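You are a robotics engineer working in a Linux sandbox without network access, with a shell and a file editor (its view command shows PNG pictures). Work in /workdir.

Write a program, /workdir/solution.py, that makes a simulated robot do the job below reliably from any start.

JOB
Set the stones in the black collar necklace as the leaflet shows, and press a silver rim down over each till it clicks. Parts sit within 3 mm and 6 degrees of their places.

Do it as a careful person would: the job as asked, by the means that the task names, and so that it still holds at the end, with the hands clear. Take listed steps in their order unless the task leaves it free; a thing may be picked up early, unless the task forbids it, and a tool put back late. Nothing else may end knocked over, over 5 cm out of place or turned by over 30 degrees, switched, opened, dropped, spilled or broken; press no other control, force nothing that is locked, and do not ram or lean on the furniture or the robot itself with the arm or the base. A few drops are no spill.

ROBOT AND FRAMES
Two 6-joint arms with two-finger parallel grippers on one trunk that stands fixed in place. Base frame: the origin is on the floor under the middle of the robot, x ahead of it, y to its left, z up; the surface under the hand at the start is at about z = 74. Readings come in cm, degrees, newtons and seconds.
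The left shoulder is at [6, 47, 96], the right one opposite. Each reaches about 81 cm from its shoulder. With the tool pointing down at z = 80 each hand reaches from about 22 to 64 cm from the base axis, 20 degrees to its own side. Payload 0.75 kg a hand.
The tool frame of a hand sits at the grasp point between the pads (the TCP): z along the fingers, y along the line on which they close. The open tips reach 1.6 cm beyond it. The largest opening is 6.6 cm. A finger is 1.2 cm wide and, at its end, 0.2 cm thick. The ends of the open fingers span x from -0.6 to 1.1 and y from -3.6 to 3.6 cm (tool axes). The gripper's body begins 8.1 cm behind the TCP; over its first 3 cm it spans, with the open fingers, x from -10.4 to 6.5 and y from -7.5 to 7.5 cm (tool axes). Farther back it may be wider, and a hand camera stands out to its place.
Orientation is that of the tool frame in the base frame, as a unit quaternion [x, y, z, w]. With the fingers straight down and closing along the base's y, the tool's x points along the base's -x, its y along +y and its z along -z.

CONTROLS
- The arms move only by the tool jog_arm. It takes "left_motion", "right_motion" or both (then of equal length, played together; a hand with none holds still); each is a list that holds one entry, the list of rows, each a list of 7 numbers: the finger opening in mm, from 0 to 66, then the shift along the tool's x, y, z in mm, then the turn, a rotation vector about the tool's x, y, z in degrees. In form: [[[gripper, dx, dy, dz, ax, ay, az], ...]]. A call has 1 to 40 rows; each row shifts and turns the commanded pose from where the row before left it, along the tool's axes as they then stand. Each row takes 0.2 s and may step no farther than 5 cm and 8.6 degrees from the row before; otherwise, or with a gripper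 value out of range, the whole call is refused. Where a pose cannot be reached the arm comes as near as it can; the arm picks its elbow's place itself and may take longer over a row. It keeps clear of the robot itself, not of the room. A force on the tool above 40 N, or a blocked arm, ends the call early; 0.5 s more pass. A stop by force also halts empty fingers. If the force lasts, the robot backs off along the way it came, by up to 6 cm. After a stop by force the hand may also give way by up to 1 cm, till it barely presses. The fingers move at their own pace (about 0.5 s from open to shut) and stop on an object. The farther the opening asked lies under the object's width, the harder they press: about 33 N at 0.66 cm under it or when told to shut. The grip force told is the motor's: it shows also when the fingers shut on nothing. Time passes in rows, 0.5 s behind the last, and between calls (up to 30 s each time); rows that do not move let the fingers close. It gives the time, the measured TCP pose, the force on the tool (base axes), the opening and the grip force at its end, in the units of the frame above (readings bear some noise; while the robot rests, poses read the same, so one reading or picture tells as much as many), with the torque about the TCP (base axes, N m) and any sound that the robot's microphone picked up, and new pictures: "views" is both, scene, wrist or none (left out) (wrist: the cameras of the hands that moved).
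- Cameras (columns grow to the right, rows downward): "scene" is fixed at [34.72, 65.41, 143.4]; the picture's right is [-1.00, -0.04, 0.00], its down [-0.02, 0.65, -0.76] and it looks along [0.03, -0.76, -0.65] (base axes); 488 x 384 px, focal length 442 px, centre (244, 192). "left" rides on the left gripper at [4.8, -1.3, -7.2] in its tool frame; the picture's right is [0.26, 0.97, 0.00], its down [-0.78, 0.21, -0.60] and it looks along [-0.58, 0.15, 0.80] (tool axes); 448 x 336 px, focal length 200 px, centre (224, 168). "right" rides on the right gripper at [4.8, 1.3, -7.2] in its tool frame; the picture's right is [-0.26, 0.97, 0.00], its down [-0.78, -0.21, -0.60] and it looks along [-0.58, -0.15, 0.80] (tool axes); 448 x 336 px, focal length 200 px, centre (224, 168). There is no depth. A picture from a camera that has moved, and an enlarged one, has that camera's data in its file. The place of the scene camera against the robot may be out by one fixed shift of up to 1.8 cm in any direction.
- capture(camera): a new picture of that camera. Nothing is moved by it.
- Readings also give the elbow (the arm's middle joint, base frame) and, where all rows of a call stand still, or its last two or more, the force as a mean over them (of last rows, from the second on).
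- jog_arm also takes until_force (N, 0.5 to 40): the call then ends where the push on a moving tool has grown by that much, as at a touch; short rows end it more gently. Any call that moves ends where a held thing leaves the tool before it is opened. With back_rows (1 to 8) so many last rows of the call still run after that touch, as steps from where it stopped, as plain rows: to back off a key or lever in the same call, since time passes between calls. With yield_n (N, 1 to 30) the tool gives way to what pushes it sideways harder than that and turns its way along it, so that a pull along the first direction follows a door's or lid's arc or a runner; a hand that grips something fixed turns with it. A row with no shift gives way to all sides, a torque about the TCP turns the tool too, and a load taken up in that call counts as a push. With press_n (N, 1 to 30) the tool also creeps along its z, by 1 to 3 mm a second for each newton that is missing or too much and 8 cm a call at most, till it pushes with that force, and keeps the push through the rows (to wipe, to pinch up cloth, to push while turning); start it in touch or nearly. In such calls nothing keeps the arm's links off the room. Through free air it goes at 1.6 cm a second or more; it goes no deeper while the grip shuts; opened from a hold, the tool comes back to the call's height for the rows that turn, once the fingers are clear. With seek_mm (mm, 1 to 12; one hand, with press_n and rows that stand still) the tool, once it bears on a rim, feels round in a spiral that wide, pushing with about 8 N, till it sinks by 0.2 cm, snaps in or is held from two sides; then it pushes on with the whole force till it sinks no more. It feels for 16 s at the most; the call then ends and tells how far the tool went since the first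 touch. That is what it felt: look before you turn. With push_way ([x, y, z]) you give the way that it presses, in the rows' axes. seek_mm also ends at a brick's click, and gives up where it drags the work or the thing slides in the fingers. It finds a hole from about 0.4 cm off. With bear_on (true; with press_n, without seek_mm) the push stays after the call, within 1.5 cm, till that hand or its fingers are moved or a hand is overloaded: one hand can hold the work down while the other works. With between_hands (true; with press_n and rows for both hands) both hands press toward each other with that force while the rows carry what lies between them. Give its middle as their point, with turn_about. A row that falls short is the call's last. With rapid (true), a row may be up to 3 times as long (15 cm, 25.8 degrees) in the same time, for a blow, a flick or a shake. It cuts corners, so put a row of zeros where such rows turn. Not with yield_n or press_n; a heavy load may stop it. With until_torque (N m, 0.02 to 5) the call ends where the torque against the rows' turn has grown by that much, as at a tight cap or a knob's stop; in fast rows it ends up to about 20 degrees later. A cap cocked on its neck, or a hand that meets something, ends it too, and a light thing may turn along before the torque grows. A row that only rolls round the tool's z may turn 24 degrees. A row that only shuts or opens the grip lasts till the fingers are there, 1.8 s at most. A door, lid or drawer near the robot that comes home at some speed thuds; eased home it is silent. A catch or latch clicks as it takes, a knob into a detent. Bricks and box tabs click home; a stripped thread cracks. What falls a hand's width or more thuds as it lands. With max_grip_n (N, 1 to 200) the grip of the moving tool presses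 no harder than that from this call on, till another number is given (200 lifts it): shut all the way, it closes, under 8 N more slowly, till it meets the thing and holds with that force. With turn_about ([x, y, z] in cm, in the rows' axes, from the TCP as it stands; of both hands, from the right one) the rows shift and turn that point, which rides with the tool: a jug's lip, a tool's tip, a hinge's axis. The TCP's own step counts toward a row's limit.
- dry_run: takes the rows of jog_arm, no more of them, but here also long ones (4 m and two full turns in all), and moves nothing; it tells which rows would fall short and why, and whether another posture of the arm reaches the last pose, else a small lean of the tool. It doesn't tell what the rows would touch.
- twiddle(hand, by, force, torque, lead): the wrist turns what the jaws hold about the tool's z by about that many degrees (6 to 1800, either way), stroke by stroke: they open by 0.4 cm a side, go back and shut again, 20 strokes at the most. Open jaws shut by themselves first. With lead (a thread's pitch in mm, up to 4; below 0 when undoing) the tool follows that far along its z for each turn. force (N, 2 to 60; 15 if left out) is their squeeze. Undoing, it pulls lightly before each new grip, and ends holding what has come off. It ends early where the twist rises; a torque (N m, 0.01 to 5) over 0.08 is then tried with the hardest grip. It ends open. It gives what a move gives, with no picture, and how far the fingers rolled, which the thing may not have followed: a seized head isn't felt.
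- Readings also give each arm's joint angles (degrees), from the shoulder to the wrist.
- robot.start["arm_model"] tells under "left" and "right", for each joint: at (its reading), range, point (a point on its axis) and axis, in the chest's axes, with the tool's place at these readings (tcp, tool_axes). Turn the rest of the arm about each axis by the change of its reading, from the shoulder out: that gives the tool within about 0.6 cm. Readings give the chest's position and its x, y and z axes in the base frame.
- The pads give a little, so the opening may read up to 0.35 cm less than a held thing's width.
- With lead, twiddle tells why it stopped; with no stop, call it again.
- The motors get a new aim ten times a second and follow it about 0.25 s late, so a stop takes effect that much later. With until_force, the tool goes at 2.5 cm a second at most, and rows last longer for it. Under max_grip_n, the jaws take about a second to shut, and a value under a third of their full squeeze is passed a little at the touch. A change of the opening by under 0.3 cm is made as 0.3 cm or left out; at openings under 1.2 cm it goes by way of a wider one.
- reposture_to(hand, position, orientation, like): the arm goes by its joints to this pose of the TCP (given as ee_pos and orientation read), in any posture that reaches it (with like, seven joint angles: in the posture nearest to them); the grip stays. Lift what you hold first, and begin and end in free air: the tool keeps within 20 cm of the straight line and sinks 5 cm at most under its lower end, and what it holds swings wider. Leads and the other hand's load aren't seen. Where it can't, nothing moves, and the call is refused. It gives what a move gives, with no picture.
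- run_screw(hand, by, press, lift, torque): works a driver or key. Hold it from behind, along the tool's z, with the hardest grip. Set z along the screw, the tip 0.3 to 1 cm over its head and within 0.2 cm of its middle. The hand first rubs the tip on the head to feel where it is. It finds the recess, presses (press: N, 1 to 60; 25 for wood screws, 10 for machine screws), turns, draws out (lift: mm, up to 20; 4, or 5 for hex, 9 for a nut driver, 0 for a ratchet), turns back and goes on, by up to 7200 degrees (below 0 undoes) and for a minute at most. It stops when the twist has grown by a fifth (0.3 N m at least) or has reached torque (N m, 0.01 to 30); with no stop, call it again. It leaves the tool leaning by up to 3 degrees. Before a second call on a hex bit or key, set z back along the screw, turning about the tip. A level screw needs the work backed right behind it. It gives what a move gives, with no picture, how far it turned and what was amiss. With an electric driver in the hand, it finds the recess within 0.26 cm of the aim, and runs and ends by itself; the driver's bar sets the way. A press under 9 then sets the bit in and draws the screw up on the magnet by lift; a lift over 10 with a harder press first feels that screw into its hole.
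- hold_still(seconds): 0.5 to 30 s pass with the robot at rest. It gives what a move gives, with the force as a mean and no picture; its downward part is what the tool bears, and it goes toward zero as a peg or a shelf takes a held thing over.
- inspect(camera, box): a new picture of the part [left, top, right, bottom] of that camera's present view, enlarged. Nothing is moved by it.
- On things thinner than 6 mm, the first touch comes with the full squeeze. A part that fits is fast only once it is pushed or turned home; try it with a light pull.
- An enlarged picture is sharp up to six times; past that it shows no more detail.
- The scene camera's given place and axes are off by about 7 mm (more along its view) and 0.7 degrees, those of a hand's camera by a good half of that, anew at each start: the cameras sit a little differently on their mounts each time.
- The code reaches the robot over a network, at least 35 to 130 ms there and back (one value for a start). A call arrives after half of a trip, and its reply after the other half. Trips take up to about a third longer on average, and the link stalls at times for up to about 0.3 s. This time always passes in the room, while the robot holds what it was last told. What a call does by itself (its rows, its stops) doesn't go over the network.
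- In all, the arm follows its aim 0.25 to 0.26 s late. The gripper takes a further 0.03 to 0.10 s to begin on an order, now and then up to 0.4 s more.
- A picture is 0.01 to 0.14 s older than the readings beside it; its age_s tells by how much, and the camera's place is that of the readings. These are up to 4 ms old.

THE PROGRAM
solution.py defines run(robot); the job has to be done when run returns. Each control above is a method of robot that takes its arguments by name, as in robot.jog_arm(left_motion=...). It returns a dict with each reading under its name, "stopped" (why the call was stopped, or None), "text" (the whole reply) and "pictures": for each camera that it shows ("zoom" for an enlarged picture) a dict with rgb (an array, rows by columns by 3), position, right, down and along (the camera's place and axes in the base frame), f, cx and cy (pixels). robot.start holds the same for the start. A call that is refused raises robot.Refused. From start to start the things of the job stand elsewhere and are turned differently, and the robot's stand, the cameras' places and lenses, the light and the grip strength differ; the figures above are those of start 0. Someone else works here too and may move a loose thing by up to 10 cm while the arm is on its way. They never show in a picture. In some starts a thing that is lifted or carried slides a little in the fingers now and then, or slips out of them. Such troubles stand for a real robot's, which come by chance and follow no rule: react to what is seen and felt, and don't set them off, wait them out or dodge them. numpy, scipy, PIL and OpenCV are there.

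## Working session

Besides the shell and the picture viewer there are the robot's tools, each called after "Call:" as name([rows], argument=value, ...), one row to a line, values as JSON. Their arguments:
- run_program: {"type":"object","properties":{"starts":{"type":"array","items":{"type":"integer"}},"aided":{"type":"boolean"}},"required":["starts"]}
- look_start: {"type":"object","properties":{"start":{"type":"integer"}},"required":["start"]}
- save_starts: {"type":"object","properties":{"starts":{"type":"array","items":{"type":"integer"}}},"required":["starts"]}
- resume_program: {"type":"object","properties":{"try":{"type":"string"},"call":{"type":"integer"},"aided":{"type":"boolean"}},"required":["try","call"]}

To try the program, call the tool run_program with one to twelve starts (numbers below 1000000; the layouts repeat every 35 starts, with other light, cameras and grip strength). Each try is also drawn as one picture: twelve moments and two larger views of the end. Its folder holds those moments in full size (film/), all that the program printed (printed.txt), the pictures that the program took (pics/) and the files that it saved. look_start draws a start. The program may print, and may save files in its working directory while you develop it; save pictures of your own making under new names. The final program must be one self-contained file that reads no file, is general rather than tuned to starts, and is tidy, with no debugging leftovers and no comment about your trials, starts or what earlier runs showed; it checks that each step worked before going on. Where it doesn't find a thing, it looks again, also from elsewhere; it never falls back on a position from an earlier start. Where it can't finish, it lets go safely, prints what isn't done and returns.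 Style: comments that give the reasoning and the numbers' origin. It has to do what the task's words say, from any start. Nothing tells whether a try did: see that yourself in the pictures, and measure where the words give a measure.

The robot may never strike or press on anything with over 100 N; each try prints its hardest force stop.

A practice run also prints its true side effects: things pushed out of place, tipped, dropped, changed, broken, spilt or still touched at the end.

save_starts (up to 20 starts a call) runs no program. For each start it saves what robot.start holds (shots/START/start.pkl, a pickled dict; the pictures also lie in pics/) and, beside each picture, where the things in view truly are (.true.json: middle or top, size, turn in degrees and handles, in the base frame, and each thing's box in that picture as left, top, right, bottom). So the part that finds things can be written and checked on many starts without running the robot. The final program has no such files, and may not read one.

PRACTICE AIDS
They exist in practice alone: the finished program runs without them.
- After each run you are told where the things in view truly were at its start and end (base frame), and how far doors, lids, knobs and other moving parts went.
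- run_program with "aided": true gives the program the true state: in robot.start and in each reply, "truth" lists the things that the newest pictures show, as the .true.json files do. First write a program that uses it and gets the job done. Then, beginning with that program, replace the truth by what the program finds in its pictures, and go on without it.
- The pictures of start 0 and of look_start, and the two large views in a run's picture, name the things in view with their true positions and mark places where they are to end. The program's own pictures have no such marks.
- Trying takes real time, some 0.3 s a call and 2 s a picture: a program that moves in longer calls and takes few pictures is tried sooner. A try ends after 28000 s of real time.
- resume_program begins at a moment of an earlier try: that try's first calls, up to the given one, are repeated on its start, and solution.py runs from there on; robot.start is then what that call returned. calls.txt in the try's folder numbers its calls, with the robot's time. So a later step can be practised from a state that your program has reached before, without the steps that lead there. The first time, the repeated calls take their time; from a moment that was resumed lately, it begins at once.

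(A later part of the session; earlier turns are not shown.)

```bash
cd /workdir/runs; awk '$1>=770 && $1<=912' 035_start48/out.txt | cut -c1-230; echo; grep -E "SITS|colour|press " 035_start48/out.txt | awk '$1<775' | cut -c1-200
```

```text
 775  identify #171 small  T1 m6.5 | small  T179 m0.0 | tiny r T8 m-0.4 0.54/22.7 0.56/20.4
 775   recognised small rim T1 lead 6.4
 775 examined True True small rim [ 35.8 -13.3  74.4] T0 <small [35.5, -12.9, 74.4] T0>
 775 PLAN small rim [ 35.8 -13.3  74.4] T0 cup 51.45 left cost 3.6 slant 33 lean 33 pad [-0.   0.   1.4] open 3.9
 786   refit take #172 0.72/22.0 [-0.04  0.08  0.31] 0.7
 787   refit take #173 0.69/21.5 [-0.01 -0.01 -0.04] 0.5
 792   took w -0.06 off pad [ 0.1   0.   -0.18] tipgap 0.05
 796   refit lift #174 0.65/18.5 [-0.    0.01  0.08] 1.2
 796   lifted #175 0.66/18.5 0.68/18.7 0.04 3 tipgap -0.05
 804    over #176 0.73/18.5 0.76/18.5 0.03 1 collar 0.78/40.7 [ 0.16 -0.16  4.06]
 806    over #177 0.76/18.5 0.76/18.3 0.08 2 collar 0.81/38.7 [ 0.07 -0.09  2.03]
 808    over #178 0.73/18.5 0.70/18.3 0.07 2 collar 0.66/39.1 [ 0.12 -0.01  1.15]
 809    over #179 0.70/18.5 0.78/18.2 0.07 4 collar 0.66/39.2 [ 0.09 -0.1   0.83]
 810    over #180 0.69/18.4 0.80/18.7 0.14 4 collar 0.78/35.7 [-0.    0.07  0.64]
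 826   press grip False 3:z-0.02,xy0.01,F3/9 8:z0.01,xy0.03,F6/16 13:z-0.43,xy0.48,F9/22 3:z-0.36,xy0.73,F12/10 
 826    collar 0.76/44.4 [ 0.1  -0.04  0.05]
 826   refit sits #181 0.49/19.1 [0.13 0.17 0.05] 0.4
 826   SITS True small rim 
 826 STEP call 529
 826 PRESS small rim cup 51.45 left lean 21 cost 1.8
 828    over #182 collar 0.68/40.4 [ 0.09 -0.22  3.76]
 830    over #183 collar 0.65/39.2 [ 0.01 -0.15  2.31]
 832    over #184 collar 0.68/38.0 [ 0.16 -0.01  1.49]
 832    over #185 collar 0.67/38.0 [0.06 0.14 1.42]
 834    over #186 collar 0.66/37.7 [ 0.13 -0.12  1.55]
 835    over #187 collar 0.68/38.9 [-0.08 -0.03  1.43]
 845   HALT stopped in row 3 (left hand): the force on the tool passed its limit at 40 N (the readings [-0.2  0.4  2.7] heard None [51.62 10.67 77.52]
 849   press tips False 3:z-0.27,xy0.08,F8/6 10:z-0.32,xy0.14,F8/14 16:z-0.31,xy0.19,F4/20 21:z-0.33,xy0.22,F5/25 25:z-0.33,xy0.24,F11/30 
 849    collar 0.86/38.2 [-0.07 -0.06  0.05]
 849   refit sits #188 0.50/21.1 [-0.27 -0.02  0.2 ] 2.8
 849   SITS True small rim 
 849 !! Trying again: the small rim didn't click.
 850 STEP call 553
 850 PRESS small rim cup 51.45 left lean 21 cost 2.0
 852    over #189 collar 0.72/42.4 [-0.34  0.34  2.15]
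 854    over #190 collar 0.71/44.3 [-0.02  0.02  1.74]
 855    over #191 collar 0.73/43.2 [-0.08  0.08  1.37]
 867   HALT stopped in row 3 (left hand): the force on the tool passed its limit at 41 N (the readings [-1.3  1.1  0.3] heard None [51.47 10.45 77.38]
 871   press tips False 3:z-0.11,xy0.11,F14/6 10:z-0.38,xy0.26,F8/14 16:z-0.39,xy0.28,F16/23 21:z-0.47,xy0.29,F12/28 25:z-0.39,xy0.34,F8/32 29:z-0.53,xy0.41,F18/34 
 871    collar 0.39/30.5 [-0.15 -0.47  0.33]
 871 !! Trying again: the collar isn't where it was.
 875 STEP call 574
 875 PRESS small rim cup 51.45 left lean 21 cost 2.1
 879    over #192 collar 0.50/45.6 [ 0.03 -0.14  2.94]
 881    over #193 collar 0.59/42.9 [ 0.14 -0.03  1.89]
 882    over #194 collar 0.51/48.3 [-0.26 -0.26  1.53]
 883    over #195 collar 0.50/45.0 [-0.07  0.08  1.41]
 894   HALT stopped in row 5 (left hand): the force on the tool passed its limit at 42 N (the readings [-0.7  0.4  2.8] heard None [51.74 10.75 77.71]
 898   press tips False 3:z-0.19,xy0.13,F4/6 10:z-0.31,xy0.19,F3/14 16:z-0.33,xy0.26,F16/22 21:z-0.36,xy0.40,F20/25 25:z-0.35,xy0.52,F18/30 
 898    collar 0.53/51.1 [-0.62  0.2   0.06]
 898   refit sits #196 0.42/21.1 [-0.52 -0.08  0.33] 1.9
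 898   SITS False small rim 
 900    collar 0.56/59.3 [-0.07  0.06  0.11]
 900   refit sits #197 0.42/21.3 [ 0.16  0.38 -0.09] 0.1
 900   SITS False small rim 
 900 !! Trying again: the small rim doesn't sit right.
 901 STEP call 596
 909  identify #198 tiny r T2 m0.9 | large  T15 m-0.9 | small  T42 m-0.9 0.38/19.0 0.47/19.4
 909   recognised tiny rim T2 lead 1.7
 909 examined True False tiny rim [51.8 10.2 76.3] T2 
 909 STEP call 600

 184    colour 0.02 large purple stone #30
 184   SITS True large purple stone <large [49.1, 5.0, 76.2] T0>
 224    colour 0.03 medium teal stone #40
 224   SITS True medium teal stone <medium [50.0, 8.6, 76.1] T0>
 277    colour 0.10 medium teal stone #52
 277   SITS True medium teal stone <medium [50.0, 1.4, 76.1] T0>
 326    colour 0.03 small red stone #62
 326   SITS True small red stone <small [52.1, -1.1, 76.1] T0>
 371    colour 0.02 small red stone #74
 371   SITS True small red stone <small [52.1, 11.2, 76.1] T0>
 407    colour 0.02 tiny blue stone #85
 407   SITS True tiny blue stone <tiny [54.9, 12.6, 76.0] T0>
 461    colour 0.03 tiny blue stone #102
 461   SITS True tiny blue stone <tiny [54.8, -2.6, 76.0] T0>
 463    colour inf tiny blue stone #103
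 471    colour 0.05 tiny blue stone #104
 471   SITS True tiny blue stone <tiny [54.9, 12.6, 76.0] T0>
 471    colour 0.10 medium teal stone #105
 471    colour 0.03 large purple stone #106
 471    colour 0.03 small red stone #107
 471    colour 0.03 small red stone #108
 471    colour 0.02 tiny blue stone #109
 471    colour 0.03 medium teal stone #110
 532   press grip False 3:z-0.09,xy0.01,F3/8 8:z-0.13,xy0.05,F9/14 13:z-0.15,xy0.09,F8/18 3:z-0.11,xy0.06,F14/7 <large [49.2, 4.9, 76.1] T0>
 532   SITS True large rim <large [49.2, 4.9, 76.1] T0>
 548   press tips True 3:z-0.05,xy0.03,F9/10 10:z-0.08,xy0.02,F8/16 16:z-0.11,xy0.10,F11/20 SNAP <large [49.1, 4.9, 75.9] T0>
 548   SITS True large rim <large [49.1, 4.9, 75.9] T0>
 551    colour 0.04 tiny blue stone #125
 551    colour 0.00 medium teal stone #126
 551    colour 0.05 small red stone #127
 551    colour 0.03 small red stone #128
 551    colour 0.07 tiny blue stone #129
 551    colour 0.02 medium teal stone #130
 615   press grip False 3:z-0.21,xy0.13,F8/6 8:z-0.23,xy0.25,F6/11 13:z-0.43,xy0.48,F26/13 3:z-0.41,xy0.49,F8/7 <medium [49.8, 8.3, 76.1] T0>
 615   SITS True medium rim <medium [49.8, 8.3, 76.1] T0>
 640   press tips True 3:z-0.08,xy0.05,F2/6 10:z-0.11,xy0.09,F4/15 16:z-0.17,xy0.19,F4/20 SNAP <medium [49.8, 8.3, 75.9] T0>
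 640   SITS True medium rim <medium [49.8, 8.3, 75.9] T0>
 741   press grip False 3:z-0.01,xy0.05,F9/8 8:z-0.03,xy0.10,F1/11 13:z-0.10,xy0.16,F6/16 3:z-0.06,xy0.16,F5/6 <medium [50.1, 1.1, 76.1] T0>
 741   SITS True medium rim <medium [50.1, 1.1, 76.1] T0>
 756   press tips True 3:z-0.02,xy0.07,F14/6 10:z-0.09,xy0.13,F8/15 16:z-0.16,xy0.27,F6/20 SNAP <medium [50.1, 1.1, 75.9] T0>
 756   SITS True medium rim <medium [50.1, 1.1, 75.9] T0>
 759    colour inf tiny blue stone #166
 767    colour 0.06 tiny blue stone #167
 767   SITS True tiny blue stone <tiny [54.5, 12.5, 76.0] T0>
 767    colour 0.06 small red stone #168
 767    colour 0.05 small red stone #169
 767    colour 0.06 tiny blue stone #170
```

```bash
cd /workdir/dev; ls; wc -l src/*.py; ls /workdir | head -50
```

```text
a1.py
a2.py
a3.py
a4.py
a5.py
a6.py
a7.py
a8.py
akin.py
b1.py
b2.py
b3.py
b4.py
b5.py
b6.py
build.sh
c1.py
c2.py
c3.py
c4.py
c5.py
c6.py
c7.py
c7_1.0.pkl
c7_1.pkl
c7_old.pkl
c8.py
c9.py
cal1.py
cal2.pkl
cal2.py
cal3.py
core.py
d1.py
d2.py
e1.py
e2.py
e3.py
e4.py
e5.py
ed.py
explib.py
f1.py
f10.py
f2.py
f3.py
f4.py
f5.py
f6.py
f7.py
f8.py
f9.py
g1.py
g2.py
g3.py
geo.py
k1.py
kin.py
lf.py
m.png
m1.png
mkres.py
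mont.py
o1.txt
o2.txt
p1.py
plot.py
pm.py
rep.sh
scenes0.png
scenes1.png
scenes2.png
show.py
sm.py
src
src_v1
src_v2
src_v3
src_v4
src_v5
t1.py
t2.py
t3.py
t4.py
t5.py
t6.py
t7.py
truth.py
v1.py
v2.py
v3.py
v4.py
v5.pkl
v5.py
v6.pkl
v6.py
v7.py
v8.py
vis.py
x10.py
x11.py
x12.py
x13.py
x14.py
x15.py
x16.py
x17.py
x18.py
x19.py
x6.py
x7.py
x8.py
x9.py
xlib.py
xlog.py
xres.py
xsetup.py
     7 src/00_head.py
    83 src/10_kin.py
    14 src/15_shapes_hand.py
   218 src/20_vision.py
   121 src/25_shapes.py
   184 src/30_arm.py
   252 src/35_room.py
    65 src/40_calibrate.py
   223 src/50_find.py
   214 src/60_plan.py
   163 src/70_eyes.py
   263 src/80_hands.py
   222 src/90_main.py
  2029 total
dev
pics
runs
shots
solution.py
start0
```

```bash
cd /workdir/dev; cat src/80_hands.py
```

```text
# ---------------------------------------------------------------- taking and setting a part
SQUEEZE = .8        # cm under a part's width: from 0.66 on the grip has its full 33 N
PAD_GIVE = .11      # cm that the opening then reads under the width, give or take 0.06
CENTRED = .08       # cm: a rim's mouth is that much wider than the cup, and a stone's chamfer more
HOVER = .8          # of a part's base over its seat: clear of the cup's wall, and little enough for a stone to drop
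GRIP_PUSHES = 8, 13                     # N; from about 17 on, the rim slides up between the fingers
TIP_PUSHES = 10, 16, 21, 25, 29, 33     # N; a push fit needs up to about 25


class CollarLost(Failed):
    def __init__(self):
        super().__init__("the collar isn't where it was")


def good(fit, share=.42):
    return fit.length > 2 and fit.matched > share * fit.length


def tip_heights(tool, opening, pose):
    """How far the corners of the fingertips lie over the plane of this pose's base."""
    corners = np.vstack([finger_section(side, opening, 0) for side in (1, -1)]) @ tool[1].T + tool[0]
    return (corners - pose[0]) @ pose[1][:, 2]


def regain(arm, room):
    """After a stop: up by rows, which need no knowledge of the aim, and then tell the robot the aim anew."""
    for height in (2, 1):
        try:
            rise(arm, room, height)
        except Halted:
            continue
    for share in (.1, .5, 1):
        try:
            return arm.restart(drawn_in(arm.q, share))
        except arm.robot.Refused:
            continue


class Setter(Lookout):
    def __init__(self, robot):
        super().__init__(robot)
        self.part = None    # the part in the hand
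        self.held = None    # and its pose in the tool frame

    def lower(self, position, axes):
        """A short way in nearly free air; the last cm is left to Arm.ease."""
        arm = self.arm
        goal = arm.joints_for((position, axes))
        if not np.isfinite(goal).all():
            raise Failed("out of reach")
        arm.follow(np.linspace(arm.q, goal, 3)[1:])

    def take(self, part, plan):
        """Close the fingers on a part, going by two pictures on the way down."""
        self.use(plan.arm)
        arm, kind, pose = self.arm, part.kind, part.pose

        def over(axes, height):
            return grip_point(pose) - axes @ plan.pad + height * UP

        tips = tip_heights((over(plan.axes, 0), plan.axes), plan.opening, (pose[0], np.eye(3))).min() + pose[0][2]
        clear = kind.hull(pose)[:, 2].max() - tips + .4
        arm.opening = plan.opening
        part.stances.append(plan.axes)
        part.examined = False
        travel(arm, self.room, (over(plan.axes, clear + 2.7), plan.axes))
        for reach in (1.6, .8):
            picture = narrowed(arm.look(grip_point(pose), 3.2), kind, pose[0])
            fit = refit(picture, kind, pose, reach, [.4] * 3 + [1 if part.tilt < 1 else 3] * 3)
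            # The two pictures agree within 0.1 cm or so, unless one of the fits is wrong.
            if not good(fit) or (reach < 1 and np.linalg.norm((fit.pose[0] - pose[0])[:2]) > .45):
                raise Failed(f"the {kind.name} isn't where it was")
            pose = fit.pose[0], pose[1] if part.tilt < 1 else fit.pose[1]
            if reach > 1:
                self.lower(over(plan.axes, clear), plan.axes)
        for height, within in ((clear - .3, .25), (.5, .25), (0, 0), (0, .2)):
            if np.linalg.norm(over(arm.pose[1], height) - arm.pose[0]) > within:
                arm.ease(over(arm.pose[1], height))
        if arm.pose[0][2] > over(arm.pose[1], .4)[2]:
            raise Failed(f"the fingers don't get down beside the {kind.name}")
        arm.grip(2 * kind.radius - SQUEEZE)
        # The next size, and a stone's cup, are at least 0.3 cm wider or narrower.
        if abs(arm.width + PAD_GIVE - 2 * kind.radius) > .17:
            raise Failed(f"what the fingers hold isn't as wide as the {kind.name}")
        # Closing centres the part between the fingers and squares it to them.
        position, axes = relative(arm.pose, pose)
        axis = unit(axes[:, 2] * [1, 0, 1])
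        self.part, self.held = part, (grip_point((position, axes)) * [1, 0, 1] - GRIP_HEIGHT * axis, axes_along(axis))
        self.room.load = kind.hull(self.held)

    def lift(self):
        """Lift the part and see just how it sits in the fingers."""
        arm, part = self.arm, self.part
        self.withdraw()
        picture = arm.look(grip_point(compose(arm.pose, self.held)), 2.5)
        expected = compose(picture.tool, self.held)
        fit = refit(picture, part.kind, expected, .4, [.1] * 3 + [1.5 if part.tilt < 1 else 3] * 3)
        self.held = relative(picture.tool, fit.pose)
        if not self.watch_hold(picture):
            raise Failed(f"the {part.kind.name} sits badly in the fingers")

    def watch_hold(self, picture):
        """Follow the part if it has slid in the fingers; says whether its pose there is known."""
        kind, pose = self.part.kind, compose(picture.tool, self.held)
        if self.arm.empty:
            raise Failed(f"the {kind.name} slipped out")
        stayed = align(picture, lambda at: kind.outline(at, picture.pose[0]), pose, [.01] * 3 + [.1] * 3, [1.5])
        free = refit(picture, kind, pose, .6, [.2] * 3 + [6] * 3)
        # A free fit always gains a little, and may catch on the cup behind; so it has to be clearly better.
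        slid = merit(free) > merit(stayed) + .2 * stayed.length and good(free, .5)
        if slid:
            self.held = relative(picture.tool, free.pose)
        return slid or good(stayed, .3)

    def release(self, spare):
        self.part, self.room.load = None, NO_LOAD
        self.arm.grip(self.arm.width + spare)

    def withdraw(self):
        """Up and away, the first cm slowly."""
        self.arm.ease(self.arm.pose[0] + .9 * UP, touching=True)
        rise(self.arm, self.room, .8)

    def let_go(self, spare):
        self.release(spare)
        self.withdraw()

    def lay_down(self, put):
        """Set the part on the table or the board, feeling for it, since its height is only known to some mm."""
        arm, part = self.arm, self.part

        def over(axes, height):
            return put.spot - axes @ grip_point(self.held) + height * UP

        travel(arm, self.room, (over(put.axes, 4.5), put.axes))
        self.lower(over(put.axes, 1.4), put.axes)
        arm.ease(over(arm.pose[1], .6))
        for depth in (.3, .7, 1.1):
            arm.ease(over(arm.pose[1], -depth), touching=True)
            if arm.pose[0][2] > over(arm.pose[1], .3 - depth)[2]:
                break
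        arm.relax()
        pose = compose(arm.pose, self.held)
        middle = pose[0] + pose[1][:, 2] * part.kind.height / 2
        part.pose = resting(self.room, part.kind, middle + 20 * UP, middle, pose[1][:, 2] if abs(put.tilt) > 45 else UP)
        part.stances, part.upright = [], abs(put.tilt) < 45
        self.let_go(1.2)

    def line_up(self, cup, axes, hover, centred):
        """Bring the held part, or else the point of the hand that self.held names, to hover over a cup. Hand and cup
        are measured in the same picture, so the arm's errors drop out. Gives the cup's seat as this arm sees it,
        or None if the part has slid and needs a new stance."""
        arm, room, part = self.arm, self.room, self.part
        seat, slant = cup.pose(room.collar)[0], slant_of(self.held[1][:, 2])

        def over(axes, height):
            return seat - axes @ self.held[0] + height * UP

        travel(arm, room, (over(axes, 3.5), axes))
        for look in range(14):
            picture = arm.look(seat + .6 * UP, 6)
            if part:
                self.watch_hold(picture)
                if abs(slant_of(self.held[1][:, 2]) - slant) > 3:
                    rise(arm, room)
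                    return None
                picture.block(part.kind.hull(compose(picture.tool, self.held), .05))
            fit = track_collar(arm, room, picture)
            if not good(fit):
                raise CollarLost()
            seat = cup.pose(fit.pose)[0]
            miss = arm.pose[0] - over(arm.pose[1], 0)
            if look == 0:
                # Where there is a stone already, its dome has to be cleared.
                self.lower(over(axes, 1.4 if part and part.kind.hue else 2), axes)
            elif look > 1 and np.hypot(*miss[:2]) < centred * np.clip((look - 1) / 4, 1, 2) and miss[2] < hover + .2:
                return seat
            else:
                arm.ease(over(arm.pose[1], hover))
        raise Failed("the hand won't line up with the cup")

    def press(self, rim, goal, pushes):
        """Go down to the goal and push harder and harder till the rim clicks; then take the hand away."""
        arm = self.arm
        arm.clicked = False
        try:
            arm.ease(goal, touching=True)
            arm.push(3, arm.q)
            anchor = arm.q
            for newtons in pushes:
                if not arm.clicked:
                    arm.push(newtons, anchor)
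            if self.part:
                # A light push stays on till the fingers are open, or the hand may spring back and take the rim along.
                arm.push(3, arm.q)
                self.release(.6)
            arm.relax()
            self.withdraw()
        except Halted:
            # Let go before anything else, or the rim takes the collar up with it.
            self.release(.5)
            regain(arm, self.room)
        finally:
            rim.fast = arm.clicked
            if rim.fast:
                rim.cup = self.room.cup_near(rim.pose[0], 1)

    def see_collar(self, picture, cup, kind):
        """The collar in this picture, whatever lies in this cup masked; notes where it has got to."""
        free = picture.free.copy()
        picture.block(kind.hull(cup.pose(self.room.collar), .3))
        fit = track_collar(self.arm, self.room, picture)
        picture.free = free
        if not good(fit):
            raise CollarLost()
        self.room.move_collar(fit.pose)
        return fit.pose

    def sits_in(self, picture, kind, cup):
        """Whether a stone lies in the middle of its cup, or a rim well enough on it to be pressed."""
        seat = cup.pose(self.see_collar(picture, cup, kind))
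        if kind.hue:
            # Under 0.1 cm when it is seated, over 0.2 when it rides on the wall.
            return colour_miss(picture, kind, seat, self.room.rimmed(cup)) < .16
        fit = refit(picture, kind, seat, .8, [.4, .4, .1, 5, 5, 5])
        position, axes = relative(seat, fit.pose)
        return good(fit) and np.hypot(*position[:2]) < .35 and angle_between(axes[:, 2], UP) < 12

    def check_seat(self, part, cup):
        """Look from where the hand is, and in doubt from a little farther off."""
        point = cup.pose(self.room.collar, 1)[0]
        sits = self.sits_in(self.arm.look(point, 6), part.kind, cup) or part.fast \
            or self.sits_in(self.look_at(point, 16, 6, lambda sight, q: steep(sight), [self.arm]), part.kind, cup)
        part.cup, part.upright = cup if sits else None, True
        if not sits:
            raise Failed(f"the {part.kind.name} doesn't sit right")

    def set_in(self, cup, seat):
        """From the hover: drop the stone, or push the rim on. Lowered any farther, a stone would be cocked by the
        fingertips landing on the cup's wall."""
        arm, part = self.arm, self.part
        part.pose, part.stances = cup.pose(self.room.collar), []
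        if part.kind.hue:
            self.let_go(.5)
        else:
            self.press(part, seat - arm.pose[1] @ self.held[0] + (RESTING + .1) * UP, GRIP_PUSHES)
        self.check_seat(part, cup)

    def press_home(self, rim):
        """Press on the top face of a rim that rests on its cup."""
        plan = pressing(self.arms, self.room, rim, self.arm)
        if plan is None:
            raise Failed(f"there is no way to press the {rim.kind.name}")
        rim.stances.append(plan.axes)
        self.use(plan.arm)
        arm = self.arm
        arm.opening, self.held = plan.opening, (plan.pad, plan.axes.T)
        # The face is 0.5 cm wide, so the fingertips needn't be as well centred as a part.
        seat = self.line_up(rim.cup, plan.axes, RESTING + RIM_HEIGHT + .4, 1.6 * CENTRED)
        self.press(rim, seat - arm.pose[1] @ plan.pad + (RESTING + RIM_HEIGHT - .1) * UP, TIP_PUSHES)
        self.check_seat(rim, rim.cup)
        if not rim.fast:
            raise Failed(f"the {rim.kind.name} didn't click")
```

```bash
cd /workdir/dev; cat src/90_main.py
```

```text
# ---------------------------------------------------------------- the job
STEPS = 40      # for each kind of part: two that both lie upside down take about ten
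SURVEY = 9      # steps that a new survey of the whole table counts for
TRIES = 4       # a part that can't be lifted in so many may be a phantom, so everything is looked for anew
PRESSES = 4     # a rim that hasn't clicked after so many is taken off and set anew


class Job(Setter):
    def __init__(self, robot):
        super().__init__(robot)
        self.lost_at = None
        self.steps_left = dict.fromkeys(STONES + RIMS, STEPS)

    def open_cups(self, kind):
        """The cups that are ready for a part of this kind, from right to left."""
        room = self.room
        cups = [cup for cup in room.cups if cup.size == kind.size
                and sum(part.cup is cup for part in room.parts) == (0 if kind.hue else 1)]
        return sorted(cups, key=lambda cup: cup.pose(room.collar)[0][1])

    def unpressed(self, kind):
        return [part for part in self.room.parts if part.kind is kind and kind in RIMS and part.cup and not part.fast]

    def loose(self, kinds):
        """The parts of these kinds that aren't in a cup or on one, the surest first."""
        return sorted((part for part in self.room.parts if part.kind in kinds and not part.cup), key=lambda part: -part.merit)

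    def all_seen(self):
        wanted = len(self.room.cups)
        return len(self.loose(STONES)) >= wanted and sum(part.merit > SURE for part in self.loose(RIMS)) >= wanted \
            and len(self.loose(SPARES)) >= len(SPARES)

    def forget(self, part):
        self.room.parts.remove(part)
        if part.kind.hue or part.merit > SURE:
            self.lost_at = part.middle

    def search(self, kind):
        """A part is wanting: it was taken for another size, was moved, has rolled off or was overlooked."""
        while kind in RIMS and not self.loose([kind]):
            doubtful = [part for part in self.loose(RIMS) if not part.examined]
            if not doubtful:
                break
            part = min(doubtful, key=lambda part: (abs(part.kind.size - kind.size), -part.merit))
            if not self.examine(part):
                self.forget(part)
        if not self.loose([kind]) and self.lost_at is None:
            self.survey_anew(kind)

    def survey_anew(self, kind):
        self.steps_left[kind] -= SURVEY
        for part in self.loose(STONES + RIMS):
            self.room.parts.remove(part)
        self.survey(self.room.collar[0], 60)

    def choose(self, kind):
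        """The part to go on with, and its cup."""
        room, cups = self.room, self.open_cups(kind)
        parts = sorted(self.loose([kind])[:len(cups)], key=lambda part: part.middle[1])
        if not parts:
            return None, None
        # What lies on the collar is in the way, so it comes first; else begin on the side of the arm that is out.
        part = next((part for part in parts if room.beside_collar(part.middle) < 0), parts[-1 if self.arm.side == "left" else 0])
        if len(parts) == len(cups) and room.beside_collar(part.middle) > 0:
            return part, cups[parts.index(part)]
        return part, min(cups, key=lambda cup: np.linalg.norm(cup.pose(room.collar)[0] - part.middle))

    def step(self, kind):
        """Bring one part of this kind home, or a step nearer to that."""
        for rim in self.unpressed(kind):
            if len(rim.stances) < PRESSES:
                return self.press_home(rim)
            rim.cup = None
        if self.lost_at is not None:
            middle, self.lost_at, count = self.lost_at, None, len(self.loose([kind]))
            self.survey(middle, 13, lambda: sum(part.merit > SURE or bool(kind.hue) for part in self.loose([kind])) > count)
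        part, cup = self.choose(kind)
        if part is None:
            return self.search(kind)
        if part.tries == TRIES:
            return self.survey_anew(kind)
        if not part.examined:
            if not self.examine(part):
                return self.forget(part)
            if part.kind is not kind or not part.examined:
                return
        part.tries += 1
        planner = Planner(self.arms, self.room, part, cup)
        if self.pick_up(planner):
            self.deliver(planner)
        else:
            self.make_room(part)

    def pick_up(self, planner):
        """Says whether there was a way to."""
        plan = planner.best()
        if plan:
            self.take(planner.part, plan)
            self.lift()
            self.part.tries = 0
        return plan is not None

    def planner_for(self, part):
        """For a part that is only to be laid aside, any cup of its size will do."""
        return Planner(self.arms, self.room, part, next(cup for cup in self.room.cups if cup.size == part.kind.size))

    def make_room(self, part):
        """No hand gets at this part: see if its neighbours are really there, and lay the nearest one aside."""
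        def apart(other):
            return np.linalg.norm(other.middle - part.middle)

        neighbours = sorted((other for other in self.loose(STONES + RIMS + SPARES) if 0 < apart(other) < 7), key=apart)
        phantoms = [other for other in neighbours if not other.examined and not self.examine(other)]
        for other in phantoms:
            self.forget(other)
        if phantoms:
            return
        for planner in (self.planner_for(other) for other in neighbours if other.examined and other.kind not in SPARES):
            if self.pick_up(planner):
                return self.put_aside(planner)
        part.examined = False
        raise Failed(f"there is no way to take the {part.kind.name}")

    def deliver(self, planner):
        """Take the held part to its cup; where this hand can't do that with this hold, lay it down for a better one."""
        for _ in range(3):
            put = planner.into_cup(self.arm, slant_of(self.held[1][:, 2]), grip_point(self.held))
            if put.cost > planner.least + 2 * DETOUR or tip_heights(ORIGIN, self.arm.width, self.held).min() < -.05:
                break
            seat = self.line_up(planner.cup, put.axes, HOVER, CENTRED)
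            if seat is not None:
                return self.set_in(planner.cup, seat)
        self.put_aside(planner)

    def put_aside(self, planner):
        put = planner.onto_table(self.arm, slant_of(self.held[1][:, 2]), grip_point(self.held))
        if put.axes is None:
            # No free place suits this hold, so the part goes back to where it came from.
            put = Put(0, self.part.stances[-1], grip_point(self.part.pose), self.part.tilt)
        self.lay_down(put)

    def view_collar(self, distance):
        middle = compose(self.room.collar, ([-5, 0, CUP_TOP], np.eye(3)))[0]
        return self.look_at(middle, distance, 10, lambda sight, q: steep(sight))

    def review_stones(self, rimmed):
        """See that the bare stones, or those under rims, are still in their cups: at a glance, and in doubt from near."""
        room, picture = self.room, self.view_collar(24)
        fit = track_collar(self.arm, room, picture)
        for part in [part for part in room.parts if part.cup and part.kind.hue and room.rimmed(part.cup) == rimmed]:
            if not good(fit) or colour_miss(picture, part.kind, part.cup.pose(fit.pose), rimmed) > .25:
                point = part.cup.pose(room.collar, 1)[0]
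                self.look_at(point, 16, 6, lambda sight, q: steep(sight))
                self.attempt(self.check_seat, part, part.cup)

    def recover(self, why):
        """Get the hand free and empty after a step has failed."""
        arm, part = self.arm, self.part
        fell_at = arm.pose[0]
        if not part:
            arm.grip(max(arm.opening, arm.width + .6))
        if isinstance(why, Halted):
            regain(arm, self.room)
        if part and arm.empty:
            self.release(1)
            self.room.parts.remove(part)
            self.lost_at = fell_at
        rise(arm, self.room)
        if isinstance(why, CollarLost):
            self.find_collar()
        if self.part:
            self.put_aside(self.planner_for(part))

    def attempt(self, action, *arguments):
        """Do a step; if it fails, clear up after it. Says whether it went through."""
        try:
            action(*arguments)
            return True
        except Failed as failure:
            why = failure
        for _ in range(3):
            print(f"Trying again: {why}.")
            try:
                self.recover(why)
                break
            except Failed as failure:
                why = failure
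        return False

    def finish(self, kinds):
        for kind in kinds:
            while (self.open_cups(kind) or self.unpressed(kind)) and self.steps_left[kind] > 0:
                self.steps_left[kind] -= 1
                self.attempt(self.step, kind)

    def work(self):
        if not any(self.attempt(self.get_ready) for _ in range(2)):
            return
        self.attempt(self.survey, self.room.collar[0], 46, self.all_seen, False)
        # The leaflet's order: the stones from the middle outward, and then the rims in the same way.
        self.finish(STONES)
        for kind in RIMS:
            self.attempt(self.review_stones, False)
            self.finish(STONES + [kind])
        self.attempt(self.review_stones, True)

    def clear_hands(self):
        """One hand is parked already; the other stands back so far that its fingertips are over 25 cm from the work."""
        if self.part:
            self.let_go(1)
        self.view_collar(36)


def run(robot):
    job = Job(robot)
    job.work()
    job.attempt(job.clear_hands) or job.attempt(job.clear_hands)
    for kind in STONES + RIMS:
        done = sum(part.fast or bool(kind.hue and part.cup) for part in job.room.parts if part.kind is kind)
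        wanting = sum(cup.size == kind.size for cup in job.room.cups) - done
        if wanting:
            print(f"Not done: {wanting} x {kind.name}.")
```

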